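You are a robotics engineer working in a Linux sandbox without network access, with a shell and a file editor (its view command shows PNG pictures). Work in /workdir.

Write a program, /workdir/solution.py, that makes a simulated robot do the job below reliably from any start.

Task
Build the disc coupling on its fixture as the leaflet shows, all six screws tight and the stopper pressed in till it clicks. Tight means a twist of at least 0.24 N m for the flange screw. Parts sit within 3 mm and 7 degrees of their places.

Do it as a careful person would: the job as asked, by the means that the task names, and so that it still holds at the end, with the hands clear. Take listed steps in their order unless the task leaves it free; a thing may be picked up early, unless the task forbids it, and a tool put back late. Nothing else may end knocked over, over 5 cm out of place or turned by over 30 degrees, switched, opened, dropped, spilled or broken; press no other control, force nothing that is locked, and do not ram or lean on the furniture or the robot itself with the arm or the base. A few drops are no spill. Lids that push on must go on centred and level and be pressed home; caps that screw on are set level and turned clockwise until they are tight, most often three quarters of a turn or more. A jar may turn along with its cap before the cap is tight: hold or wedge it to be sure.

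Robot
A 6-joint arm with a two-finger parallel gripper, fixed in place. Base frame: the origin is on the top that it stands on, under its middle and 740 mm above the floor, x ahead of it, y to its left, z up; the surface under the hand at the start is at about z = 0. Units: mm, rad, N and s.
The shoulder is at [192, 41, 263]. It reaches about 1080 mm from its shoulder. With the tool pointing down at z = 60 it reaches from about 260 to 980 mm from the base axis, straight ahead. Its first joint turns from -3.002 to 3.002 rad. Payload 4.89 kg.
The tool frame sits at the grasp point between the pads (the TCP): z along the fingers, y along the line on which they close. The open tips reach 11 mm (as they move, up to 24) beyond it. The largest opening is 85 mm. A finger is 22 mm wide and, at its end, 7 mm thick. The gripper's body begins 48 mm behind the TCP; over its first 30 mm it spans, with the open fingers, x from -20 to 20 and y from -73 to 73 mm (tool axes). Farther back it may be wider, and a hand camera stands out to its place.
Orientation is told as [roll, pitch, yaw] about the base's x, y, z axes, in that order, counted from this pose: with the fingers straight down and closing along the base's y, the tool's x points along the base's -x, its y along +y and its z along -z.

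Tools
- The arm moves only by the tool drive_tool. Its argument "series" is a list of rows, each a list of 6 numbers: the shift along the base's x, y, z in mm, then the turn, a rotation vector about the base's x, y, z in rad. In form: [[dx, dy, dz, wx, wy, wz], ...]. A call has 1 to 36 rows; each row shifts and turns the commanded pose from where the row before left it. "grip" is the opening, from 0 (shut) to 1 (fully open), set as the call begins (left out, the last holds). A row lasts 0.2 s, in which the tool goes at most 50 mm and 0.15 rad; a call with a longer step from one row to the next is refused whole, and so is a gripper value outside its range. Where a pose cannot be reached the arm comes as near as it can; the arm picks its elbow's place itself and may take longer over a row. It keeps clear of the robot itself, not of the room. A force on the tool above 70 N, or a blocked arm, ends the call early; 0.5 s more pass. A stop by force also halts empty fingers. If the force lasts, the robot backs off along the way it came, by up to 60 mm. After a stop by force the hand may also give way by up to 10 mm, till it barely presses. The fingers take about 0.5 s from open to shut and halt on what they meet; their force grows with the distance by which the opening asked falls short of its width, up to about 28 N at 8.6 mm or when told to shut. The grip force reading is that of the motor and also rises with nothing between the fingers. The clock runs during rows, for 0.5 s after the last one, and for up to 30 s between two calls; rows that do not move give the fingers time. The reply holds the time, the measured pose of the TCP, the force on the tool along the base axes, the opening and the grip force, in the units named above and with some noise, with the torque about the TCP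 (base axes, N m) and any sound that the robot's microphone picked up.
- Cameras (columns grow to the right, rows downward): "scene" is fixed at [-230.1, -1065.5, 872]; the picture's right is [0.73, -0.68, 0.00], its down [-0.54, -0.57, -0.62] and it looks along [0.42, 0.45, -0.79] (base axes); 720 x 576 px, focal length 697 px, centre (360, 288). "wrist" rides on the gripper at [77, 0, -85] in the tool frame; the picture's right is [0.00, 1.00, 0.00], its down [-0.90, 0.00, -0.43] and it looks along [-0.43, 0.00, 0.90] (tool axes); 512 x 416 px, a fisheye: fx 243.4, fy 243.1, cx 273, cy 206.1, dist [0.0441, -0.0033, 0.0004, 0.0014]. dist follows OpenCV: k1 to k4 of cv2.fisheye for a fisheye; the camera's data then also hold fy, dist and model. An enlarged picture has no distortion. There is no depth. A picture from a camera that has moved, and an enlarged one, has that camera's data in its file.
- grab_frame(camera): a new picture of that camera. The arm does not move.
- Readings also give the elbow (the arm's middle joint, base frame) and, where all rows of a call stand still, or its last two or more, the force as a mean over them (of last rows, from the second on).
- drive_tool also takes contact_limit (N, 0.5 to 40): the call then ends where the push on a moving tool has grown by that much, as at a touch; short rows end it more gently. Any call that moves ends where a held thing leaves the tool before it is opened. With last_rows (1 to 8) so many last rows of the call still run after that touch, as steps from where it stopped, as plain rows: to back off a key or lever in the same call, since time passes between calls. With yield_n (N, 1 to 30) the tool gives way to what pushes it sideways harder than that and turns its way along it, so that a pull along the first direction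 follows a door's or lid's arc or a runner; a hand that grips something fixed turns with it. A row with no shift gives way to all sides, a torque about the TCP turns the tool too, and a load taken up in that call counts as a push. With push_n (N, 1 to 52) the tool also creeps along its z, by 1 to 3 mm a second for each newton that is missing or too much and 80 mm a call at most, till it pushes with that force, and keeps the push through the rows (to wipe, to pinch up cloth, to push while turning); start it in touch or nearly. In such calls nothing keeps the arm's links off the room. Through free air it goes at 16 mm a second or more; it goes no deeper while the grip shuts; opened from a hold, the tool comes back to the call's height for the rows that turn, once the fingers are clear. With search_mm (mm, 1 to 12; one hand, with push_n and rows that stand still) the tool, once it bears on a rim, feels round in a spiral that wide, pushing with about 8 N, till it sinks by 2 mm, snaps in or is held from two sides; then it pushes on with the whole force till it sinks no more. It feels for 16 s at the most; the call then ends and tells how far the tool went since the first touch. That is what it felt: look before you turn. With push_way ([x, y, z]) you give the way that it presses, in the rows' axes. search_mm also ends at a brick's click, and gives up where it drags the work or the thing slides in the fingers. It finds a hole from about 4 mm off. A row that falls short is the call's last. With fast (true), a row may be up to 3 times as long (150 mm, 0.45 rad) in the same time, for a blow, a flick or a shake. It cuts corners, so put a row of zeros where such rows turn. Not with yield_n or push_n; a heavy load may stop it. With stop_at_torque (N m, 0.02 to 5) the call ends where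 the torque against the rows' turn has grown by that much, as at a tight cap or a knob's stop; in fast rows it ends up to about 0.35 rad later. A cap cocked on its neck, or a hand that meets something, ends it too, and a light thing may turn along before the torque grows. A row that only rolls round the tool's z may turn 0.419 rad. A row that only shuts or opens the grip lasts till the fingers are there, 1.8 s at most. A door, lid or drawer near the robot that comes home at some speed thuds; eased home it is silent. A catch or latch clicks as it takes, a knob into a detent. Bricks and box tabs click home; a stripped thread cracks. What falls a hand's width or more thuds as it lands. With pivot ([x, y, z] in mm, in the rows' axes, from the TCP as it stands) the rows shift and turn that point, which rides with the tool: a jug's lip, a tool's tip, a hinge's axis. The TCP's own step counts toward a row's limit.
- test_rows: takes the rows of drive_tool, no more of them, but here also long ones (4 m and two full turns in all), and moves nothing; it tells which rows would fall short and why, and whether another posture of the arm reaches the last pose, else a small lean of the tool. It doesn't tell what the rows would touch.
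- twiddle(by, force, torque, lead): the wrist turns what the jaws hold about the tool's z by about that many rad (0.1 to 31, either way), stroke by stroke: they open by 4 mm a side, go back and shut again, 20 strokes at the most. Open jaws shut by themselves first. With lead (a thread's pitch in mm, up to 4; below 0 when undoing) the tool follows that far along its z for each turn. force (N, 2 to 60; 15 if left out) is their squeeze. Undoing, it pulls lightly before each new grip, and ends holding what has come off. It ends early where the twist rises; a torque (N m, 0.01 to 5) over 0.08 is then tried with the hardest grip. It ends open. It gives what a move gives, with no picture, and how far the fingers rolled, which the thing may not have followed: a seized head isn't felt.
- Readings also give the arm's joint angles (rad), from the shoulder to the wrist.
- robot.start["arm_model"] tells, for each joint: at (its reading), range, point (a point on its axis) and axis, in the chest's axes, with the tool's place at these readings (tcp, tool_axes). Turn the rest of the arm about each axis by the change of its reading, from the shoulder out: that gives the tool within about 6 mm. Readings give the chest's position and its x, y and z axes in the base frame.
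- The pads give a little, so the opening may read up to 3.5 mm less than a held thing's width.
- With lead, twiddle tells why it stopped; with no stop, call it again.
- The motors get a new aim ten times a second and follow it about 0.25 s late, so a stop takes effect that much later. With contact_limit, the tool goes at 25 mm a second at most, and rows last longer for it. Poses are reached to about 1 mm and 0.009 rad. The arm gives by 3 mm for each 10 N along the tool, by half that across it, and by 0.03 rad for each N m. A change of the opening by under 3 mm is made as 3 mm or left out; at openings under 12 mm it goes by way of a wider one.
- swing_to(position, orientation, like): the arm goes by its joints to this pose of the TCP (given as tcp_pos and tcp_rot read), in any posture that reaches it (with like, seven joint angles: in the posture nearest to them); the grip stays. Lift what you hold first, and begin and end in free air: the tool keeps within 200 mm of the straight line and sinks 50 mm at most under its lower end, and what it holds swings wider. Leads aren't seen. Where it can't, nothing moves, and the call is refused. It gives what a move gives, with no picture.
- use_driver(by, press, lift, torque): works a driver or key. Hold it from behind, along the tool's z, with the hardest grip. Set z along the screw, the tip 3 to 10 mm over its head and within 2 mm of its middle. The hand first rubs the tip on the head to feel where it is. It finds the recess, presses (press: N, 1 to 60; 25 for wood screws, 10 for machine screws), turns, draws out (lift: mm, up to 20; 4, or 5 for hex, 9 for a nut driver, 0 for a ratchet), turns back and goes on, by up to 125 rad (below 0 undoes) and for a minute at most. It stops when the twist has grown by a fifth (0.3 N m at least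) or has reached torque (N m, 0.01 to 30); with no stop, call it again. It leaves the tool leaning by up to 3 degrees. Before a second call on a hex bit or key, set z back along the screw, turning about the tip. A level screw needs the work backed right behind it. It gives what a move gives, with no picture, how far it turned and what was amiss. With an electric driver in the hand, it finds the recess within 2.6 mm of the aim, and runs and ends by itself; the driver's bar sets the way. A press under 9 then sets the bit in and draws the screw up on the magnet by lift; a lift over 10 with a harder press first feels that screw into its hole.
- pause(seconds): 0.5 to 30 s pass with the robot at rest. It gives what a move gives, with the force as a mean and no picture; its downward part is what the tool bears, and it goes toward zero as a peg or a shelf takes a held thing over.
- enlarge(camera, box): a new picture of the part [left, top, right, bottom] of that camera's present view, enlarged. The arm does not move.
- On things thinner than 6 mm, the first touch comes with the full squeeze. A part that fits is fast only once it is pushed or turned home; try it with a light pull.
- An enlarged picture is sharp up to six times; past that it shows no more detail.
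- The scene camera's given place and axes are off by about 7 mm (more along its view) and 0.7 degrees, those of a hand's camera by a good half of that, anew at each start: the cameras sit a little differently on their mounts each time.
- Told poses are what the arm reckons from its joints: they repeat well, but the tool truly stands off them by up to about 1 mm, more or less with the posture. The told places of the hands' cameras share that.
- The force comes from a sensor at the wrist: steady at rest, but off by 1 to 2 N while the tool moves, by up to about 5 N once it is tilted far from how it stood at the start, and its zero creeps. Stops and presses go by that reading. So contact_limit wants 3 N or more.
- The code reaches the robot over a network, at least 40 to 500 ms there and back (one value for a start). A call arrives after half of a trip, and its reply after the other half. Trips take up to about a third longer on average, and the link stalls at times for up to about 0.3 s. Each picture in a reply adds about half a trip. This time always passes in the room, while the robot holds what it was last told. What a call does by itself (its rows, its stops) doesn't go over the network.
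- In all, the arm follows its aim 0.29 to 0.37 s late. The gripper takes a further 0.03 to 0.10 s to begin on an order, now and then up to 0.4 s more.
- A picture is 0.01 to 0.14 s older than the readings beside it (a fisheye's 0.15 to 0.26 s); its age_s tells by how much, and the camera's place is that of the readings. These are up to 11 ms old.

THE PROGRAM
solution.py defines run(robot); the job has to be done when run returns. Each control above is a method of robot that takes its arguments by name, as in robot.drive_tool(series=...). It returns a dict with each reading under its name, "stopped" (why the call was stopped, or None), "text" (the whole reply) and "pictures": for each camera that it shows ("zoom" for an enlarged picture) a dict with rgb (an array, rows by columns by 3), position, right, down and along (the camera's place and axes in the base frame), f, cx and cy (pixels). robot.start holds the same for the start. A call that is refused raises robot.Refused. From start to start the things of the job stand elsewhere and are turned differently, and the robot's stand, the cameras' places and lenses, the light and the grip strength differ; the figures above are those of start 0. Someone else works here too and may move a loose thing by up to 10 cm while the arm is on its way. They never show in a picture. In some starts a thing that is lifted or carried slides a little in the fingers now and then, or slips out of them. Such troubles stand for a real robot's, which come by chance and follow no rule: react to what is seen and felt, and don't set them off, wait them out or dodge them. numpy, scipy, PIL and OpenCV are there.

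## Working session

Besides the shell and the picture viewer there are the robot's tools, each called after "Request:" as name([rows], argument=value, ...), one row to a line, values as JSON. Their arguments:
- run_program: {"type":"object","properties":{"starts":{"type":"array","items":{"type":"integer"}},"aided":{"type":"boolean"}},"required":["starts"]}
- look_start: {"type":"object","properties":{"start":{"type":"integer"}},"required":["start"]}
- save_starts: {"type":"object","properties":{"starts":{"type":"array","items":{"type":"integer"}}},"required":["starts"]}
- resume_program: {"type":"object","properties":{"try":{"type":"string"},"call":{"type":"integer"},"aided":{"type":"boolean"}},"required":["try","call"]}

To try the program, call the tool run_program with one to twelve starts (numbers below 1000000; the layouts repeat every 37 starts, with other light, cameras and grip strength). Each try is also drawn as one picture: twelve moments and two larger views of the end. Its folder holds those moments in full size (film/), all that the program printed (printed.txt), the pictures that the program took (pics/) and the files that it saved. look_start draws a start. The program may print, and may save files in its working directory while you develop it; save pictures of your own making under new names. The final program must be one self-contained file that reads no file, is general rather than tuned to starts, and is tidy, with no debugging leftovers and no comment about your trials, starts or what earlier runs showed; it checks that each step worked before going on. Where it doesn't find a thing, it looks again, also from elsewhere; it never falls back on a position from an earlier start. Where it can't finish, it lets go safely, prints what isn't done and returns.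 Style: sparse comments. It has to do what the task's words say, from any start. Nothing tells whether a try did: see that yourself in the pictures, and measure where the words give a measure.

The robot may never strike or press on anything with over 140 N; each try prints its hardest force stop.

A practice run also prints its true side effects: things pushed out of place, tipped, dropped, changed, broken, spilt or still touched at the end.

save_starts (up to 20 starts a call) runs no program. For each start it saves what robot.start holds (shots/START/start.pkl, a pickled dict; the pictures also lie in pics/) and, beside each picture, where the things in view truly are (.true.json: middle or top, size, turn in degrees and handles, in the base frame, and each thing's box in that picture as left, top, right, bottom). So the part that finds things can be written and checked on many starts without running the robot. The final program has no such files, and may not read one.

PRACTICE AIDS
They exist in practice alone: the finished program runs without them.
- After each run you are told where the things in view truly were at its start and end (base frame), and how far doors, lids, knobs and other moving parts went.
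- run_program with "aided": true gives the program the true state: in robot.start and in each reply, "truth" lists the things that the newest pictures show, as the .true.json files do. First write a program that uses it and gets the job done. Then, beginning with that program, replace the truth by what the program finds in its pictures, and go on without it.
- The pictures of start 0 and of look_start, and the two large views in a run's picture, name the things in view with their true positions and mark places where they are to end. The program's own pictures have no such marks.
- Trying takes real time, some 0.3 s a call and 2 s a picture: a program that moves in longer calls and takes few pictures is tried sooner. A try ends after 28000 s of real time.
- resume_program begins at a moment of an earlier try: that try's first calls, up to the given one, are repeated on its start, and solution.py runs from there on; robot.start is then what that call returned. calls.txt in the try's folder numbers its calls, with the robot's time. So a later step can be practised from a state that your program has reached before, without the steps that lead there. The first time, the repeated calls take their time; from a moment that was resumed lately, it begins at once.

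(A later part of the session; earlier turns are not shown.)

```bash
cd /workdir; cat src/f_plan.py
```

```text
# ---------------------------------------------------------------- planning

BLOCKED = 100.0
TURNS = np.arange(24) * TAU / 24

# For each kind: its width in the jaws and their opening, the grasp's place on its axis,
# the least and the greatest depth of that place in the pads, and how far the tips may sink below it.
GRASPS = {'thick hub': (36.0, 60.0, 21.5, 0.0, 6.0, 6.0), 'thin hub': (36.0, 60.0, 21.5, 0.0, 6.0, 6.0),
          'disc': (82.8, 85.1, 7.0, 0.0, 3.0, 3.0), 'bush': (19.0, 34.0, 7.5, 0.0, 3.0, 3.0),
          'stopper': (26.0, 42.0, 12.5, 0.0, 3.0, 3.0), 'screw': (18.0, 32.0, 0.75, 3.5, 5.0, 9.0),
          'key': (16.0, 34.0, KEY_GRIP, 21.0, 27.0, 27.0)}
TIP_HEIGHT = 1.4

Grip = namedtuple('Grip', 'tool width opening cost')
Plan = namedtuple('Plan', 'cost thing grip target', defaults=(BLOCKED, None, None, None))


def lean_of(tool):
    return angle(tool[:3, 2], -UP)


def lean_cost(lean):
    return 10 * lean ** 2 + 6 * lean


def grip_at(point, closing, lean, width, opening, least, most, sink):
    """The hand closes along a line through the point and leans about that line, its lowest corner kept up."""
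    z = turn(closing * lean) @ unit(closing * closing[2] - UP)
    x = np.cross(closing, z)
    sink = min(sink, point[2] - TIP_HEIGHT - abs(closing[2]) * (opening / 2 + 6.6))
    inset = np.clip((sink + least * z[2]) / max(abs(x[2]), 1e-3), 3.5, 11)
    depth = np.clip((sink - inset * abs(x[2])) / -z[2], 0.7 * least, most)
    tool = frame(point + x * np.sign(x[2]) * (11 - inset) - z * (tip_reach(width) - depth),
                 np.column_stack([x, closing, z]))
    oblique = max(0.8 - unit(carry(tool, MOUNT[:3, 3]) - point)[2], 0)
    return Grip(tool, width, opening, lean_cost(lean_of(tool)) + 8 * oblique + 25 * abs(closing[2]))


def grips(thing, makeshift=False):
    """All ways to take hold of a thing, the plainest first; makeshift ones serve only to move it aside."""
    width, opening, along, least, most, sink = GRASPS[thing.kind]
    point, axis = carry(thing.T, UP * along), thing.T[:3, 2]
    ways, leans = [heading(a) for a in TURNS], np.arange(-6, 7) * 0.17
    if thing.kind in ('disc', 'key'):
        ways = [heading(yaw_of(thing.T) + TAU / 4 + a) for a in TURNS[::4 if thing.kind == 'disc' else 12]]
    elif abs(axis[2]) < 0.8:
        across, leans = unit(np.cross(UP, axis)), np.arange(-10, 11) * 0.113
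        ways = [side * turn(axis * roll) @ across for side in (1, -1) for roll in (0, 0.11, -0.11)]
        least, sink = max(least, 1.5), 9.0

    def family(extra, point, ways, *sizes):
        found = [grip_at(point, way, lean, *sizes) for way in ways for lean in leans]
        return [grip._replace(cost=grip.cost + extra) for grip in found]
    found = family(0, point, ways, width, opening, least, most, sink)
    if thing.kind in LYING:
        found += family(6, point, ways, width, width + 6, least, most, sink)
    if makeshift and thing.kind == 'screw' and abs(axis[2]) < 0.8:
        for along in (-15, -21):
            by_shank = family(10, carry(thing.T, UP * along), ways[::3], 7.6, 17.0, 2.0, 3.5, 4.5)
            found += [grip for grip in by_shank if grip.tool[:3, 2] @ axis > -0.17]
        if axis[2] > 0:
            ends = [side * unit(axis * [1, 1, 0]) for side in (1, -1)]
            found += family(12, thing.middle * [1, 1, 0] + UP * 5.5, ends, 35.3, 50.0, 1.0, 4.0, 9.0)
    return sorted(found, key=lambda grip: grip.cost)


def release_width(width):
    return min(width + 11, 85.1)


@lru_cache(None)
def body_cloud(kind):
    shape = SHAPES[kind]
    lines = [np.linspace(a, b, 2 + int((b - a) / 14)) for a, b in zip(shape.lo, shape.hi)]
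    P = np.stack(np.meshgrid(*lines), -1).reshape(-1, 3)
    return P[shape.distance(P) < 8]


def within_reach(T):
    """The pose itself or, if it is too far out, the nearest towards the arm's base."""
    inward = unit((FIRST_AXIS - T[:3, 3]) * [1, 1, 0])
    return next((P for P in (shifted(T, inward * d) for d in range(0, 200, 8)) if reachable(P)), T)


class Room:
    """The things that are known, and a map of heights for all else."""

    def __init__(self, grid, height, things):
        self.grid, self.things, self.banned = grid, things, []
        self.leaflet = find_leaflet(height, grid)
        height[grid.footprint(self.leaflet, 20, np.arange(0, 260, 20.0))] = 0
        front = np.flatnonzero((height == 0).sum(0) > 20).max()
        height[:, front - 3:] = 0
        self.height = height
        self.update()

    def update(self):
        for thing in self.things:
            self.height[self.grid.footprint(thing, 10 + 0.45 * thing.corners[:, 2].max())] = 0
        height = np.maximum(self.height, 140 * ndimage.binary_opening(self.height > 0, np.ones((6, 6))))
        self.maps = np.dstack([ndimage.distance_transform_edt(height <= z) * self.grid.cell
                               for z in np.r_[0, LEVELS[:-1]]]).astype(np.float32)

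    def unknown(self, P):
        """How far each point is from all that the map holds."""
        i, j = np.clip(self.grid.cell_of(P).round().astype(int), 0, self.grid.n - 1).T
        return np.hypot(self.maps[j, i], np.maximum(P[:, 2:] - LEVELS, 0)).min(1)

    def crowding(self, P, rooms, skip=(), floor=0.0):
        """A cost for how near the points come to anything: BLOCKED or more if they lack their room."""
        low = (P[:, 2] - rooms).min() - floor
        spares = [max((self.unknown(P) - rooms).min() - 6, -5)] + [low] * int(low < 0)
        lo, hi = (P - rooms[:, None]).min(0), (P + rooms[:, None]).max(0)
        for thing in [*self.things, self.leaflet]:
            middle, reach = thing.middle, thing.shape.radius + 6
            if thing not in skip and (middle > lo - reach).all() and (middle < hi + reach).all():
                near = ((P - middle) ** 2).sum(1) < (rooms + reach) ** 2
                if near.any():
                    spares.append((thing.distance(P[near]) - rooms[near]).min())
        spares = np.array(spares)
        return float((0.15 * np.clip(6 - spares, 0, 6) ** 2 + (spares < 0) * (BLOCKED - 10 * spares)).sum())

    def robot_cloud(self, tool, width, joints):
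        P, rooms = hand_cloud(round(width))
        links = np.vstack([np.linspace(joints[0], joints[1], 6), joints[2:]])
        return np.vstack([carry(tool, P), links]), np.r_[rooms, np.full(len(links), 60.0)]

    def pose_cost(self, tool, widths, skip, rise):
        """What it costs to stand at a pose that is entered from above, and the last joint's angle there."""
        found, top = solve_arm(tool), shifted(tool, UP * rise)
        if found is None or not allowed(found[0]) or not reachable(top) or abs(found[0][5]) > 2.85:
            return 3 * BLOCKED, 0.0
        if found[0][0] < -1.8 and not reachable(shifted(tool, UP * (rise + 60))):
            return 3 * BLOCKED, 0.0
        cost = 6.0 * (not reachable(shifted(top, 14 * unit((tool[:3, 3] - FIRST_AXIS) * [1, 1, 0]))))
        cost += 12.0 * sum(norm(gap(T, tool) * [1, 1, 1, 40, 40, 40]) < 14 for T in self.banned)
        for width in widths:
            if cost < BLOCKED:
                cost += self.crowding(*self.robot_cloud(tool, width, found[1]), skip)
        return cost, found[0][5]

    def grip_cost(self, thing, grip, skip=()):
        cost, roll = self.pose_cost(grip.tool, (grip.width, grip.opening), (thing, *skip), hover_of(thing.kind) + 8)
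        return cost + grip.cost, roll

    def placing(self, thing, hold, width, targets, roll, bound=BLOCKED, memory=None):
        """The best target for a thing held like this, as (cost, pose); earlier targets are preferred."""
        best, memory = (bound, None), {} if memory is None else memory
        for T in targets:
            tool = T @ inv(hold)
            cost = lean_cost(lean_of(tool)) + 0.5 * max(T[2, 3] - targets[0][2, 3], 0) * (thing.kind != 'key')
            if cost < best[0]:
                name = (tool[:3] * [30, 30, 30, 1.5]).round().astype(int).tobytes()
                if name not in memory:
                    memory[name] = self.pose_cost(tool, (width, release_width(width)), (thing,), 48)
                cost += memory[name][0] + 0.25 * abs(memory[name][1] - roll)
                best = min(best, (cost, T), key=lambda choice: choice[0])
        return best

    def plan(self, things, targets, roll, skip=(), makeshift=False):
        """The best way to bring one of these things to one of the targets; its thing is None if there is none."""
        best, memory, choices = Plan(), {}, []
        ups = np.array([T[2, :3] for T in targets])
        for thing in things:
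            bound = BLOCKED
            for grip in grips(thing, makeshift):
                turned = np.arccos(np.clip((ups @ (-grip.tool[:3, 2] @ thing.T[:3, :3])).max(), -1, 1))
                least = lean_cost(turned)
                if turned < (1.2 if makeshift else 0.95) and grip.cost + least < bound:
                    cost, grip_roll = self.grip_cost(thing, grip, skip)
                    cost += 0.25 * abs(grip_roll - roll)
                    bound = min(bound, cost + least + 25)
                    choices.append((cost + least, cost, grip_roll, thing, grip))
        for least, cost, grip_roll, thing, grip in sorted(choices, key=lambda choice: choice[0]):
            if least < best.cost:
                more, T = self.placing(thing, inv(grip.tool) @ thing.T, grip.width, targets, grip_roll,
                                       best.cost - cost, memory)
                best = best if T is None else Plan(cost + more, thing, grip, T)
        return best

    def handy(self, thing, poses, targets, count):
        """Those of the poses from which the thing could best go on to one of the targets."""
        was, rated = thing.T, []
        for thing.T in poses:
            rated.append((self.plan([thing], targets, 0.0).cost, thing.T))
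        thing.T = was
        return [T for cost, T in sorted(rated, key=lambda r: r[0])[:count] if cost < BLOCKED]

    def free_spots(self, thing, count):
        """Open places on the table, in easy reach and apart from each other."""
        P = self.grid.points[::4, ::4].reshape(-1, 3)
        far = np.linalg.norm((P - FIRST_AXIS)[:, :2], axis=1)
        P = P[(far > 520) & (far < 750) & (self.height[::4, ::4].ravel() == 0)]
        P = P[np.abs(carry(inv(self.things[0].T), P)[:, :2]).max(1) < 270]
        clear = np.min([self.unknown(P)] + [t.distance(P + UP * 6) - 30 * (t.shape.radius > 75)
                                            for t in [*self.things, self.leaflet] if t is not thing], axis=0)
        worth = np.minimum(clear, 75 + thing.shape.radius) - 0.03 * np.linalg.norm(P - thing.middle, axis=1)
        spots = []
        for k in np.argsort(-worth):
            if len(spots) < count and clear[k] > thing.shape.radius + 12 and all(norm(P[k] - p) > 70 for p in spots):
                spots.append(P[k])
        return spots

    def way_cost(self, corners, width, load, hold, bound):
        cargo = carry(hold, body_cloud(load.kind)) if load else np.zeros((0, 3))
        poses = corners[:1] + [T for a, b in zip(corners, corners[1:]) for T in steps_between(a, b, 24, 0.2)]
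        worst = 0.0
        for T in poses:
            found = solve_arm(T)
            if found is None or not allowed(found[0]):
                worst = max(worst, 1.5 * BLOCKED)
            if found is not None:
                P, rooms = self.robot_cloud(T, width, found[1])
                worst = max(worst, self.crowding(np.vstack([P, carry(T, cargo)]),
                                                 np.r_[rooms, np.zeros(len(cargo))] + 10, (load,), 26))
            if worst >= bound:
                break
        return worst

    def route(self, start, goal, width, load=None, hold=None):
        """Corners of the lowest way that is clear: up, across and down, perhaps by way of an upright pose."""
        best = (np.inf, None)
        for level, detour in [(z, 0) for z in (0, 70, 90, 110, 135, 165, 200)] + \
                [(z, k) for z in (135, 200, 260, 340) for k in (0, 1, 2, 3)]:
            a, b = (within_reach(shifted(T, UP * max(level - T[2, 3], 0))) for T in (start, goal))
            middle = 0.3 * (a[:3, 3] + b[:3, 3]) + 0.4 * (self.things[0].middle * [1, 1, 0] + UP * max(level, a[2, 3]))
            righted = [within_reach(frame(middle, swing(T[:3, 2], -UP) @ T[:3, :3])) for T in (a, b)]
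            corners = [a, *([], righted[:1], righted[1:], righted)[detour], b]
            best = min(best, (self.way_cost(corners, width, load, hold, best[0]), corners), key=lambda way: way[0])
            if best[0] < BLOCKED:
                break
        return best[1] + [goal]


def hover_of(kind):
    return 55.0 if kind == 'key' else 38.0
```

```bash
cd /workdir; cat src/g_bench.py
```

```text
# ---------------------------------------------------------------- looking, taking and putting

KIT = {'rack': 1, 'key': 1, 'holder': 1, 'thick hub': 1, 'thin hub': 1, 'disc': 1, 'stopper': 1, 'screw': 6, 'bush': 6}
ROUND_THE_FIXTURE = [(150, -130, 0), (170, 170, 0), (0, 300, 0), (-130, 170, 0), (-130, -110, 0), (0, -230, 0)]
# How far above its place each part first meets what it goes on to.
ENTRY = {'thick hub': 27.0, 'bush': 3.0, 'disc': 10.0, 'thin hub': 4.0, 'stopper': 8.0, 'screw': 16.0}


class Trouble(Exception):
    """The job cannot go on."""


class Mishap(Exception):
    """A step has to be tried again, after a new look at the table near this place."""

    def __init__(self, text, place=None):
        super().__init__(text)
        self.place = place


def viewpoint(point, height=440.0):
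    """A pose from which the wrist camera looks down on a place, leaning outwards if it is far."""
    d = (point - FIRST_AXIS) * [1, 1, 0]
    for a in azimuth(d) + np.arange(0, 1.5, 0.04):
        out = heading(a)
        for pull in range(0, 600, 15):
            R = turn(np.cross(out, UP) * np.arctan(pull / height)) @ turn(UP * a) @ DOWN
            eye = FIRST_AXIS * [1, 1, 0] + out * (max(norm(d) - 50, 400) - pull) + UP * height
            T = frame(eye - R @ MOUNT[:3, 3], R)
            found = solve_arm(shifted(T, out * 15))
            if found is not None and found[0][2] > 0.25:
                break
        if reachable(T) and solve_arm(T)[0][0] > -1.82:
            break
    return T


def upright_tool(point, yaw):
    return frame(point, turn(UP * yaw) @ DOWN)


class Bench:
    """The arm, what is known of the table, and the thing in the hand with its pose there (hold)."""

    def __init__(self, robot):
        self.arm = Arm(robot)
        self.things, self.built, self.doubts = [], [], []
        self.room = self.grid = self.odds = self.held = self.hold = self.grip = None

    def loose(self, *kinds):
        return [t for t in self.things if t.kind in kinds and t not in self.built]

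    def one(self, kind):
        if not self.loose(kind):
            raise Mishap('the %s is not in sight' % kind, self.things[0].middle)
        return self.loose(kind)[0]

    def others(self, thing):
        if self.held:
            self.held.T = self.arm.T @ self.hold
        return [t for t in beside(thing.middle, self.things) if t is not thing]

    # Moving

    def go(self, goal, width=None):
        arm = self.arm
        corners = [goal] if self.room is None else \
            self.room.route(arm.aim, goal, max(width or 0, arm.width), self.held, self.hold)
        path = [arm.aim]
        for T in corners:
            if norm(gap(path[-1], T)) > 1e-3:
                path += steps_between(path[-1], T, 45, 0.14) + [T]
        done = arm.run(path[1:] + [goal], free=True, **({} if width is None else {'grip': min(width / 85.1, 1.0)}))
        self.mind_load()
        if not done:
            arm.follow([goal], rest=1, free=True, contact_limit=10)
            self.mind_load()
        if norm(gap(arm.T, goal) * [1, 1, 1, 60, 60, 60]) > 8:
            if self.room is not None:
                self.room.banned.append(goal)
            raise Mishap('the arm did not get to its place')

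    def rise(self, by, **options):
        self.arm.follow([within_reach(shifted(self.arm.aim, UP * by))], rest=1, free=True, **options)
        self.mind_load()

    def mind_load(self):
        if self.held and self.arm.width < max(self.grip.width - 12, 0.45 * self.grip.width):
            thing, self.held = self.held, None
            self.things.remove(thing)
            raise Mishap('the %s slipped from the fingers' % thing.kind, self.arm.T[:3, 3])

    def leave_start(self):
        """Up to where nothing is in the way, after a swing away from the mast if that is near."""
        T, a = self.arm.aim, -1.7 - self.arm.reply['joint angles'][0]
        lift = UP * max(355 - T[2, 3], 0)
        if a > 0.1:
            arc = [frame(FIRST_AXIS) @ flat(0, 0, 0, s) @ frame(-FIRST_AXIS) @ T for s in np.linspace(0, a, 6)[1:]]
            self.arm.follow(arc, rest=1)
        self.arm.follow([within_reach(shifted(self.arm.aim, lift))], rest=1, free=True)

    # Looking over the table

    def scan(self, point):
        self.go(viewpoint(point), None if self.held else 85.1)
        return [self.arm.enlarge([u - 78, v - 78, u + 78, v + 78]) for v in (78, 178) for u in (143, 273, 403)]

    def see_pads(self):
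        """Finds the camera's mount from pictures of the finger pads."""
        arm, views = self.arm, []
        for width in (21, 50, 85.1):
            arm.grip(width, 5)
            views.append(arm.zoom(carry(arm.T, pad_shape(arm.width).edges[:, :3])))
        view = views[0]
        _, T = search(view, [Thing('pads', np.eye(4), pad_shape(view.width))],
                      [view.tool @ frame(UP * dz) for dz in range(-9, 10, 3)], 12, blur=3, ways=view.tool[:3, :2].T)[0]
        arm.mount = inv(T) @ view.C
        for chosen in (views[:1], views):
            arm.mount, _ = calibrated(arm.mount, chosen, [], (6, 4, 3, 2))
        return views

    def find_fixture(self, middle):
        grid, views = Grid(frame(middle), 2.5), []
        for point in [middle] + [middle + 190 * heading(a) for a in TURNS[::4]]:
            views += self.scan(point)
            found = find('fixture', views, grid, [], 1, grid.within(middle, 420).astype(np.float32))
            if found and found[0][0] > 0.55:
                return found[0][1], views
        raise Trouble('the fixture was not found')

    def calibrate(self, pads, sights, views):
        self.arm.mount, _ = calibrated(self.arm.mount, pads, sights, FAR)
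        for view in views:
            view.C = view.tool @ self.arm.mount

    def survey(self):
        scene = self.arm.robot.start['pictures']['scene']
        middle = np.array(scene['position']) - np.array(scene['along']) * scene['position'][2] / scene['along'][2]
        self.leave_start()
        self.go(viewpoint(middle))
        pads = self.see_pads()
        fixture, views = self.find_fixture(middle)
        for point in carry(fixture.T, ROUND_THE_FIXTURE):
            views += self.scan(point)
        far = best_views(views, fixture.middle, 70, 7)
        self.calibrate(pads, [(fixture, far)], views)
        near, yaw = [], azimuth(fixture.middle - FIRST_AXIS)
        self.go(upright_tool(fixture.middle + UP * 300, yaw))
        for side in (-1, 1):
            self.go(upright_tool(fixture.middle + heading(yaw + side * 1.4) * 30 + UP * 110, yaw + side * 1.4))
            near.append(self.arm.zoom(fixture.corners))
        self.calibrate(pads, [(fixture, far + near)], views)
        self.things.append(fixture)
        self.built.append(fixture)
        self.grid, coarse = Grid(fixture.T, 2.5), Grid(fixture.T, 5.0)
        self.room = Room(coarse, heights_seen(views, coarse), self.things)
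        away = np.linalg.norm(self.grid.points - fixture.T[:3, 3], axis=2)
        on_mat = self.room.leaflet.distance(self.grid.points) > 5
        self.odds = (np.clip(1.55 - away / 600, 0, 1) * (away < 600) * on_mat).astype(np.float32)
        self.take_stock(views)
        if self.missing():
            self.look_about(fixture.middle, views)

    def missing(self):
        counts = {kind: count - sum(t.kind == kind for t in self.things) for kind, count in KIT.items()}
        return {kind: count for kind, count in counts.items() if count > 0}

    def take_stock(self, views):
        """Checks the loose things that these pictures show, and looks for those that are missing."""
        for thing in self.loose(*KIT):
            chosen = best_views(views, thing.middle, thing.shape.radius, 2)
            if chosen and thing is not self.held and unit(chosen[0].eye - thing.middle)[2] > 0.8:
                if fitted(chosen, thing.kind, [thing.T], 3, self.others(thing), [2, 2, 0.3, 0.01, 0.01, 0.05])[0] < 0.5:
                    self.things.remove(thing)
        for kind, count in self.missing().items():
            odds = self.odds.copy()
            for doubt in self.doubts:
                odds[self.grid.within(doubt.middle, 14)] *= 0.75 if doubt.kind == kind else 1.0
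            known = [t for t in self.things if t is not self.held]
            self.things += [thing for _, thing in find(kind, views, self.grid, known, count, odds)]
        self.room.update()

    def look_about(self, place, views=()):
        """Looks near a place, then farther and farther afield, until nothing is missing."""
        views, fixture = list(views), self.things[0]
        inward = unit((fixture.middle - place) * [1, 1, 0] + [1, 0, 0])
        round_it = carry(fixture.T, 0.8 * np.array(ROUND_THE_FIXTURE))
        for points in ([place], [place + 130 * inward], round_it[::2], round_it[1::2]):
            for point in points:
                local = np.clip(carry(inv(fixture.T), point), [-150, -300, 0], [300, 360, 0])
                views += self.scan(carry(fixture.T, local))
            self.take_stock(views)
            if not self.missing():
                return

    # Looking closely

    def look(self, thing):
        """Fits a loose thing's pose anew from near by."""
        view = self.arm.zoom(thing.corners, 7)
        tilt = tilt_of(thing.T)
        plain = thing.corners[:, 2].min() < 6 and min(abs(tilt - a) for a in (0, 1.36, TAU / 4, TAU / 2)) < 0.03
        round_one = thing.kind in LYING and abs(np.cos(tilt)) > 0.8
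        turns = [0.0] if round_one else np.arange(-4, 5) * (0.07 if thing.kind in LYING else 0.025)
        poses = [frame(thing.middle) @ flat(0, 0, 0, a) @ frame(-thing.middle) @ thing.T for a in turns]
        loose = [3, 3, 0.2, 1e-3, 1e-3, 0.2] if plain else [3, 3, 1.0, 0.06, 0.06, 0.2]
        score, fit = fitted([view], thing.kind, poses, 7, self.others(thing), loose) if view else (0.0, None)
        if score < 0.42:
            self.things.remove(thing)
            self.doubts.append(thing)
            raise Mishap('the %s is not where it was' % thing.kind, thing.middle)
        thing.T = fit.T

    def refit(self, thing, loose, T=None):
        """The pose of a built part as it shows from here, and how well it does."""
        T = thing.T if T is None else T
        view = self.arm.zoom(Thing(thing.kind, T).corners, 3)
        if view is None:
            return T, 0.0
        return refine([view], model(thing.kind), T, np.array(loose), self.others(thing))

    def check_hold(self):
        """Fits the held thing's pose in the hand anew; it may have slid between the pads."""
        thing, T = self.held, self.arm.T @ self.hold
        view = self.arm.zoom(Thing(thing.kind, T).corners, 6)
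        shapes, axes, others = model(thing.kind), view.tool[:3, :3], self.others(thing)
        loose = np.array([2, 0.3, 1, 0.03, 0.08, 0.03])
        best, score = refine([view], shapes, T, loose, others, axes)
        if score < 0.7:
            pivot = carry(T, UP * GRASPS[thing.kind][2])
            poses = [frame(pivot, turn(axes[:, 1] * a)) @ frame(-pivot) @ T for a in np.arange(-6, 7) * 0.05]
            for _, T in search(view, shapes, poses, 8, others, 5, 3, axes.T[[0, 2]]):
                T, rival = refine([view], shapes, T, loose * 2, others, axes)
                if rival > score + 0.08:
                    best, score = T, rival
        if score > 0.3:
            self.hold = inv(view.tool) @ best
        return score > 0.3

    # Taking and putting

    def take(self, thing, grip):
        arm, hover = self.arm, hover_of(thing.kind)
        self.go(shifted(grip.tool, UP * hover), grip.opening)
        self.look(thing)
        planned, usual = grip.tool, grip.width == GRASPS[thing.kind][0]
        grip = min((g for g in grips(thing, not usual) if g.opening == grip.opening),
                   key=lambda g: norm(gap(g.tool, planned) * [1, 1, 1, 200, 200, 200]), default=grip)
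        if self.room.grip_cost(thing, grip)[0] >= BLOCKED + 15:
            raise Mishap('there is no room for the fingers at the %s' % thing.kind)
        top = max(thing.corners[:, 2].max() - (grip.tool[2, 3] - tip_reach(grip.opening)), 0)
        arm.follow([shifted(grip.tool, UP * min(top + 5, hover))], rest=2, free=True)
        arm.follow([grip.tool], step=5, rest=1, contact_limit=5)
        if arm.T[2, 3] - grip.tool[2, 3] > 2.0:
            self.room.banned.append(planned)
            self.rise(hover)
            raise Mishap('the fingers met something at the %s' % thing.kind, thing.middle)
        arm.grip(0)
        if abs(arm.width + 0.6 - grip.width) > 2.6:
            self.room.banned.append(planned)
            arm.grip(grip.opening)
            self.rise(hover)
            raise Mishap('the fingers missed the %s' % thing.kind, thing.middle)
        self.held, self.grip, self.hold = thing, grip, inv(arm.T) @ thing.T
        self.hold[1, 3] -= carry(self.hold, UP * GRASPS[thing.kind][2])[1] * usual
        self.rise(hover + 8, step=15)

    def lower(self, target, entry, limit=6):
        """Brings the held thing down on to its place; gives how far above that it stopped."""
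        arm, tool = self.arm, target @ inv(self.hold)
        arm.follow([shifted(tool, UP * (entry + 4))], step=20, rest=2, free=True)
        arm.follow([shifted(tool, UP * -1.5 * (self.held.kind != 'screw'))], step=2, rest=1, contact_limit=limit)
        self.mind_load()
        return arm.T[2, 3] - tool[2, 3]

    def let_go(self, rise=42):
        thing, self.held = self.held, None
        thing.T = self.arm.T @ self.hold
        self.arm.grip(release_width(self.grip.width))
        self.rise(rise, step=15)

    def choose_place(self, targets):
        return self.room.placing(self.held, self.hold, self.grip.width, targets, self.arm.roll)[1]

    def resting_places(self, thing, onward):
        """Lists of poses on the open table, first those from which the thing can go on to an onward target."""
        spots, kind = self.room.free_spots(thing, 3), thing.kind
        up = [flat(p[0], p[1], 0, a) for p in spots for a in TURNS[::2]]
        down = [lying(kind, T[:3, 3], yaw_of(T)) for T in up if kind in LYING]
        if kind == 'screw':
            rests = [(None, 0.5), (None, 2.5), (1.6, 3.0), (1.85, 3.5)]
            for poses in (self.room.handy(thing, down, onward, 12) if onward else [], down):
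                yield [lying(kind, carry(T, UP * LYING[kind][1]), azimuth(T[:3, 2]), *rest) for rest in rests for T in poses]
        else:
            yield [shifted(T, UP * lift) for lift in (0, 1.5, 3) for T in up]
            yield [shifted(T, UP * lift) for lift in (0.5, 2.5) for T in down]

    def set_down(self, onward=(), places=None):
        """Puts the held thing down on the open table."""
        thing = self.held
        for targets in [places] if places else self.resting_places(thing, onward):
            target = self.choose_place(targets)
            if target is not None:
                self.go(shifted(target @ inv(self.hold), UP * 38))
                self.lower(target, 6, 4)
                self.let_go()
                if tilt_of(target) > 0.5:
                    thing.T = lying(thing.kind, carry(target, UP * LYING[thing.kind][1]), azimuth(target[:3, 2]))
                else:
                    thing.T = shifted(target, -UP * target[2, 3])
                return
        if places:
            return self.set_down()
        raise Trouble('there is no place to put the %s down' % thing.kind)

    def set_aside(self, thing, onward=()):
        """Moves a loose part to the open table, if the hand can get at it."""
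        if any(self.room.grip_cost(thing, grip)[0] < BLOCKED for grip in grips(thing, True)):
            for targets in self.resting_places(thing, onward):
                plan = self.room.plan([thing], targets, self.arm.roll, makeshift=True) if targets else Plan()
                if plan.thing:
                    self.take(thing, plan.grip)
                    self.set_down(places=targets)
                    return True
        return False

    def persist(self, step, what, tries=9):
        """Repeats a step until it gives a result, looking over the table after each mishap."""
        place = None
        for _ in range(tries):
            try:
                if place is not None:
                    self.look_about(place)
                place, result = None, step()
                if result:
                    return result
            except Mishap as mishap:
                print('%s: %s' % (what, mishap))
                place = mishap.place
        raise Trouble('%s failed' % what)
```

```bash
cd /workdir; cat src/h_job.py
```

```text
# ---------------------------------------------------------------- the job

LEAD = 1.25 / TAU
LOOSE_SCREW = 4.2
TWIST = 0.31
KEY_REST = 5.0
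FIRST_ROLL, LAST_ROLL = -2.75, 2.6


def three_ways(z, yaw=0.0):
    return [flat(0, 0, z, yaw + k * TAU / 3) for k in range(3)]


def any_way(point, lifts=(0.0,)):
    return [flat(*(point + UP * lift), a) for lift in lifts for a in TURNS]


class Job(Bench):
    def __init__(self, robot):
        super().__init__(robot)
        self.key_yaw, self.moved, self.tight = None, [], []

    # Parts

    def clear_the_fixture(self):
        """Moves parts away that the growing coupling would cover or hem in."""
        fixture = self.things[0]
        stack = [Thing('thick hub', fixture.T @ flat(0, 0, z, z)) for z in (20, 39, 57.5)]
        for thing in beside(fixture.middle, self.loose('screw', 'bush', 'stopper', 'disc', 'thin hub'), 130):
            rest = self.loose(*ENTRY)
            self.things += stack
            free = any(self.room.grip_cost(thing, grip, rest)[0] < BLOCKED for grip in grips(thing, True))
            del self.things[-len(stack):]
            if not free or stack[0].distance(carry(thing.T, thing.shape.edges[:, :3])).min() < 3:
                if self.set_aside(thing):
                    return False
        return True

    def fetch(self, kind, targets):
        """Takes up a part so that it can go to one of the targets, or else makes way for that."""
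        self.one(kind)
        parts = self.loose(kind)
        plan = self.room.plan(parts, targets, self.arm.roll)
        if plan.thing:
            self.take(plan.thing, plan.grip)
            return True
        around = [t for part in parts for t in beside(part.middle, self.loose(*ENTRY), 90) if t.kind != kind]
        for thing in sorted(parts + around, key=self.moved.count):
            self.moved.append(thing)
            if self.set_aside(thing, targets if thing.kind == kind else ()):
                return False
        raise Mishap('the hand cannot get at the %s' % kind, parts[0].middle)

    def insert(self, base, target, entry, slack):
        """Lowers the held thing into its place on the base; True once it is in."""
        arm, thing = self.arm, self.held
        local, tool = inv(base.T) @ target, target @ inv(self.hold)
        wide = thing.kind in ('thick hub', 'disc', 'thin hub')
        for attempt in range(4):
            aside = -unit(tool[:3, 0] * [1, 1, 0]) * (70 if wide else 8 * (thing.kind == 'key'))
            stance = shifted(tool, aside + UP * (entry + (22 if wide else 10)))
            self.go(stance if reachable(stance) else shifted(stance, -aside))
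            if not self.check_hold():
                return False
            if base in self.built:
                T, score = self.refit(base, [0.7, 0.7, 0.4, 1e-3, 1e-3, 0.02])
            else:
                self.look(base)
                T, score = base.T, 1.0
            target = (T if score > 0.3 else base.T) @ local
            if norm(gap(tool, target @ inv(self.hold))[3:]) > 0.12:
                return False
            tool = target @ inv(self.hold)
            arm.follow([shifted(tool, UP * (stance[2, 3] - tool[2, 3]))], rest=1, free=True)
            left = self.lower(target, entry)
            if left > slack and attempt and thing.kind != 'screw':
                arm.run([arm.aim] * 2, push_n=8, search_mm=3, push_way=[0, 0, -1])
                self.mind_load()
                left = arm.T[2, 3] - tool[2, 3]
            if left <= slack and (thing.kind != 'screw' or self.stands_upright()):
                return True
            self.rise(entry + 10 - left, step=5)
        self.room.banned.append(tool)
        return False

    def stands_upright(self):
        T, score = self.refit(self.held, [1, 1, 1, 0.1, 0.1, 1e-3], self.arm.T @ self.hold)
        return score > 0.3 and tilt_of(T) < 0.15

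    def confirm(self, thing, base, target):
        """True if the part is seen in its place; else it counts as loose again."""
        least = 0.3 if thing.kind == 'screw' else 0.42
        for a in (None, 0.0, 2.0, -2.0):
            if a is not None:
                yaw = azimuth(target[:3, 3] - FIRST_AXIS) + a
                self.go(upright_tool(target[:3, 3] + heading(yaw) * 30 + UP * 90, yaw), 60)
            T, score = self.refit(base, [1, 1, 0.1, 1e-3, 1e-3, 0.03]) if base is not self.things[0] else (base.T, 1.0)
            if score > 0.45:
                target, base.T = T @ inv(base.T) @ target, T
            thing.T = target
            T, score = self.refit(thing, [1.5, 1.5, 1.5, 0.04, 0.04, 0.05])
            off = gap(target, T)
            if score > least and norm(off[:2]) < 2.2 and abs(off[2]) < 2.2 and norm(off[3:5]) < 0.1:
                thing.T = self.refit(thing, [1, 1, 0.05, 1e-4, 1e-4, 0.05])[0] if thing.shape.radius > 30 else target
                self.built.append(thing)
                return True
            if score > least + 0.15 and a is not None:
                thing.T = T
                raise Mishap('the %s does not sit in its place' % thing.kind)
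        self.things.remove(thing)
        raise Mishap('the %s is not seen in its place' % thing.kind, target[:3, 3])

    def fit(self, kind, base, slots, rest=0.0):
        """Brings a part of this kind to one of the slots on the base; it is let go there and sinks by rest."""
        def step():
            targets = [base.T @ slot for slot in slots]
            if self.held is None and not self.fetch(kind, targets):
                return None
            thing = self.held
            target = self.choose_place(targets) if thing.kind == kind and self.check_hold() else None
            slack = {'stopper': 6.5, 'screw': 2.5}.get(kind, 1.6)
            if target is None or not self.insert(base, target, ENTRY[kind], slack):
                self.set_down(targets if thing.kind == kind else ())
                return None
            self.let_go()
            height = base.T[2, 3] + rest if rest else thing.T[2, 3] if kind == 'stopper' else target[2, 3]
            return self.confirm(thing, base, shifted(target, UP * (height - target[2, 3]))) and thing
        return self.persist(step, 'fitting a ' + kind, 12)

    def fit_bushes(self, base, holes, z):
        for k in holes:
            self.fit('bush', base, any_way(bolt(k) + UP * z))

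    def fit_screws(self, base, z):
        seats = [bolt(k) + UP * z for k in (1, 3, 5)]
        screws = [self.fit('screw', base, any_way(seat, (12, 14.5, 17)), z + LOOSE_SCREW)
                  for seat in seats]
        for screw, seat in zip(screws, seats):
            self.persist(lambda: self.tighten(screw, base, seat), 'tightening a screw', 6)
        self.persist(self.park_key, 'putting the key down')

    # The key

    def straight_grip(self, key):
        """The best grip from straight behind, or None."""
        rated = [(self.room.grip_cost(key, grip), grip) for grip in grips(key) if lean_of(grip.tool) < 0.08]
        rated = [(cost + 0.25 * abs(roll - self.arm.roll), grip) for (cost, roll), grip in rated if cost < BLOCKED]
        return min(rated, key=lambda r: r[0])[1] if rated else None

    def rack_stands(self, key):
        """Poses in the rack's empty holes from which the key can be taken from straight behind."""
        holes = [p for p in carry(self.one('rack').T, RACK_HOLES)
                 if all(t.kind in ('rack', 'key') for t in beside(p + UP * 12, self.things, 22))]
        poses = [flat(p[0], p[1], KEY_REST, a) for p in sorted(holes, key=lambda p: norm(p - FIRST_AXIS))[:4]
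                 for a in TURNS[::2]]
        was, stands = key.T, []
        for key.T in poses:
            stands += [key.T] * (self.straight_grip(key) is not None)
        key.T = was
        return stands

    def holder_stands(self):
        holder = self.one('holder')
        return [holder.T @ flat(0, 0, KEY_REST, self.key_yaw + a) for a in (0, 0.12, -0.12, 0.24, -0.24)]

    def stand_key(self, base, targets):
        """Stands the held key in the holder or the rack."""
        key, target = self.held, self.choose_place(targets)
        if target is None or not self.insert(base, target, base.shape.hi[2] - KEY_REST, 4.0):
            return False
        self.let_go(55)
        self.look(key)
        return tilt_of(key.T) < 0.15

    def move_key(self, base, targets):
        if self.held is None:
            plan = self.room.plan([self.one('key')], targets, self.arm.roll) if targets else Plan()
            if plan.thing is None:
                raise Mishap('the hand cannot get at the key', self.one('key').middle)
            self.take(plan.thing, plan.grip)
        self.check_hold()
        return self.stand_key(base, targets)

    def key_is_straight(self):
        return angle(self.hold[:3, 2], -UP) < 0.1 and norm(self.hold[:2, 3]) < 3.0 and self.hold[2, 3] < 106

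    def fetch_key(self):
        """Gets the key into the hand along its axis, by way of the rack if the holder is too far for that."""
        if self.held and not self.key_is_straight() and not self.park_key():
            raise Mishap('the key sits askew in the hand')
        if self.held is None:
            key = self.one('key')
            if self.straight_grip(key) is None and not self.move_key(self.one('rack'), self.rack_stands(key)):
                raise Mishap('the key did not go into the rack')
            grip = self.straight_grip(key)
            if grip is None:
                raise Mishap('the key cannot be taken from behind')
            self.take(key, grip)
            self.check_hold()

    def park_key(self):
        if self.held is None:
            return True
        self.check_hold()
        if self.choose_place(self.holder_stands()) is not None and self.key_is_straight():
            return self.stand_key(self.one('holder'), self.holder_stands())
        stands = self.rack_stands(self.held)
        return self.stand_key(self.one('rack'), self.room.handy(self.held, stands, self.holder_stands(), 10) or stands)

    def return_key(self):
        key, home = self.one('key'), self.holder_stands()
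        if self.held is None and norm(key.T[:3, 3] - home[0][:3, 3]) < 8 and tilt_of(key.T) < 0.2:
            return True
        if self.held and self.choose_place(home) is None:
            self.park_key()
            return False
        return self.move_key(self.one('holder'), home)

    # Screws

    def key_pose(self, tip, roll):
        """The tool's pose that stands the key upright with its tip at a point and the last joint at roll."""
        R = upright_tool(tip, 0.0)[:3, :3]
        for _ in range(2):
            R = swing(R @ self.hold[:3, 2], UP) @ R
            T = frame(tip - R @ self.hold[:3, 3], R)
            R = turn(-UP * (roll - solve_arm(T)[0][5])) @ R
        return frame(tip - R @ self.hold[:3, 3], R)

    @property
    def tip(self):
        return carry(self.arm.T, self.hold[:3, 3])

    def sight_screw(self, screw, base, seat):
        """Holds the key over the screw, and finds both from there."""
        pose = self.key_pose(carry(base.T, seat + UP * (HEAD_TOP + 18)), FIRST_ROLL)
        self.go(shifted(pose, -8 * pose[:3, 0]))
        if not self.check_hold() or not self.key_is_straight():
            raise Mishap('the key sits askew in the hand')
        T, score = self.refit(base, [0.7, 0.7, 0.1, 1e-3, 1e-3, 0.02])
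        hole = carry(T if score > 0.3 else base.T, seat)
        screw.T = frame([hole[0], hole[1], screw.T[2, 3]])
        T, score = self.refit(screw, [0.6, 0.6, 0.1, 1e-4, 1e-4, 1e-4])
        if score > 0.35 and norm((T - screw.T)[:2, 3]) < 1.6:
            screw.T[:2, 3] = T[:2, 3]

    def tighten(self, screw, base, seat):
        arm, top = self.arm, carry(base.T, seat)[2] + HEAD_TOP
        self.fetch_key()
        for stroke in range(10):
            free = screw.T[2, 3] + HEAD_TOP - top
            if stroke == 0 or free < 1.6:
                self.sight_screw(screw, base, seat)
            head = carry(screw.T, UP * HEAD_TOP)
            arm.follow([self.key_pose(head + UP * (3 if stroke else 8), FIRST_ROLL)], rest=2, free=True)
            zero = np.r_[arm.force, arm.torque]
            if arm.follow([self.key_pose(head * [1, 1, 0] + UP * (top - 9), FIRST_ROLL)], step=1.5, contact_limit=4):
                self.mind_load()
                self.rise(25)
                raise Mishap('the key found no head')
            free = self.tip[2] - top
            by = min((free - 0.9) / LEAD, LAST_ROLL - FIRST_ROLL)
            if by > 0.8:
                rolls = np.linspace(0, by, 2 + int(by / 0.415))[1:]
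                arm.run([rolled(arm.aim, a) for a in rolls], push_n=8, stop_at_torque=0.15)
            done = self.engage(head, top) and self.wrench(zero[5])
            left = max(free - (arm.roll - FIRST_ROLL) * LEAD, 0)
            screw.T[2, 3] = top - HEAD_TOP + (0 if done else left)
            self.draw_key(top + left, zero)
            if done:
                self.tight.append(screw)
                return True
            arm.run([rolled(arm.aim, a) for a in np.linspace(0, FIRST_ROLL - arm.roll, 15)[1:]], free=True)
        return False

    def engage(self, head, top):
        """Turns slowly with a light press until the twist rises; True if the key then sits in the recess."""
        arm = self.arm
        for wobble in (0.8, 1.4, 2.0):
            count = min(24, int((2.4 - arm.roll) / 0.07))
            if count < 6:
                break
            sunk = self.tip[2] < top - 2.0
            tip = carry(arm.aim, self.hold[:3, 3])
            tip[:2] = tip[:2] if sunk else head[:2]
            roll = solve_arm(arm.aim)[0][5]
            poses = [self.key_pose(tip + (not sunk) * wobble * np.sin(np.pi * k / count) * heading(k * TAU / 6),
                                   roll + 0.07 * k) for k in range(1, count + 1)]
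            if not arm.run(poses, push_n=8, stop_at_torque=0.1):
                for back in (0.0, -0.1):
                    arm.run([rolled(arm.aim, back)] * 5, push_n=8)
                    self.mind_load()
                    if self.tip[2] < top - 2.5:
                        return True
                break
        return False

    def wrench(self, zero):
        """Turns in small steps until the twist is enough."""
        arm = self.arm
        for _ in range(14):
            twist = arm.torque[2] - zero
            if twist >= TWIST or arm.roll > 2.92:
                break
            arm.follow([rolled(arm.aim, np.clip((TWIST + 0.02 - twist) / 2.2, 0.02, 0.1))], twist=0.05, rest=2)
        return arm.torque[2] - zero >= TWIST

    def draw_key(self, top, zero):
        """Eases the twist and draws the key out, without lifting the work by it."""
        arm = self.arm
        if self.tip[2] < top - 2.0:
            ease = max(arm.torque[2] - zero[5], 0) / 6.5
            for back in (ease + 0.09, 0.05, -0.1, 0.14, -0.09):
                arm.follow([shifted(rolled(arm.aim, -back), UP * 0.35 * (arm.force[2] - zero[2]))], twist=0.05, rest=1)
                arm.follow([shifted(arm.aim, UP * 7.5)], step=2, rest=3)
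                if arm.force[2] - zero[2] > -2.6:
                    break
                arm.follow([shifted(arm.aim, UP * -7.5)], step=2, rest=2)
        self.rise(max(top + 9 - self.tip[2], 3) + 0.45 * max(arm.force[2] - zero[2], 0), step=8)

    # The stopper

    def press(self, stopper, home):
        """Presses the stopper in with the shut finger tips."""
        arm = self.arm
        tool = upright_tool(home + UP * (18 + tip_reach(0)), yaw_of(arm.aim @ frame([0, 0, 0], DOWN)))
        self.go(shifted(tool, UP * 16), 0)
        arm.follow([shifted(tool, UP * -3)], step=1.5, contact_limit=4)
        for force in (20, 34, 48):
            if 'click' not in arm.heard:
                arm.run([arm.aim] * 12, push_n=force)
        self.rise(55, step=8)
        stopper.T = frame(home)
        T, score = self.refit(stopper, [0.5, 0.5, 2, 0.03, 0.03, 1e-3])
        return 'click' in arm.heard or score > 0.5 and abs(T[2, 3] - home[2]) < 0.7

    # The whole

    def build(self):
        self.persist(lambda: self.room or self.survey() or True, 'looking over the table', 2)
        fixture = self.things[0]
        self.key_yaw = self.persist(lambda: [yaw_of(inv(self.one('holder').T) @ self.one('key').T)], 'finding the key')[0]
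        self.persist(self.clear_the_fixture, 'clearing the fixture')
        thick = self.fit('thick hub', fixture, three_ways(20))
        self.fit_bushes(thick, (1, 3, 5), 11)
        disc = self.fit('disc', thick, three_ways(15.5))
        self.fit_screws(disc, 12)
        self.fit_bushes(disc, (0, 2, 4), 9)
        thin = self.fit('thin hub', disc, three_ways(22, TAU / 6))
        self.fit_screws(thin, 8)
        self.persist(self.return_key, 'putting the key back')
        self.arm.heard = ''
        stopper = self.fit('stopper', thin, any_way(UP * 24))
        self.persist(lambda: self.press(stopper, carry(thin.T, UP * 24)), 'pressing the stopper in', 3)

    def stand_clear(self):
        """Puts down whatever is still held, and lifts the hand away."""
        try:
            if self.held and self.held.kind == 'key':
                self.persist(self.return_key, 'putting the key back', 4)
            elif self.held:
                self.set_down()
        except (Trouble, Mishap):
            pass
        if self.held:
            self.arm.follow([shifted(self.arm.aim, UP * -self.arm.T[2, 3])], step=4, contact_limit=5)
            self.let_go()
        self.rise(max(200 - self.arm.T[2, 3], 0))

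    def report(self):
        for kind in ENTRY:
            short = KIT[kind] - sum(t.kind == kind for t in self.built)
            if short:
                print('Not done: %d x %s not fitted' % (short, kind))
        if len(self.tight) < 6:
            print('Not done: %d screws not tight' % (6 - len(self.tight)))


def run(robot):
    job = Job(robot)
    try:
        job.build()
        print('The coupling is built.')
    except (Trouble, robot.Refused) as trouble:
        print('Not done: %s' % trouble)
        job.report()
    job.stand_clear()
```

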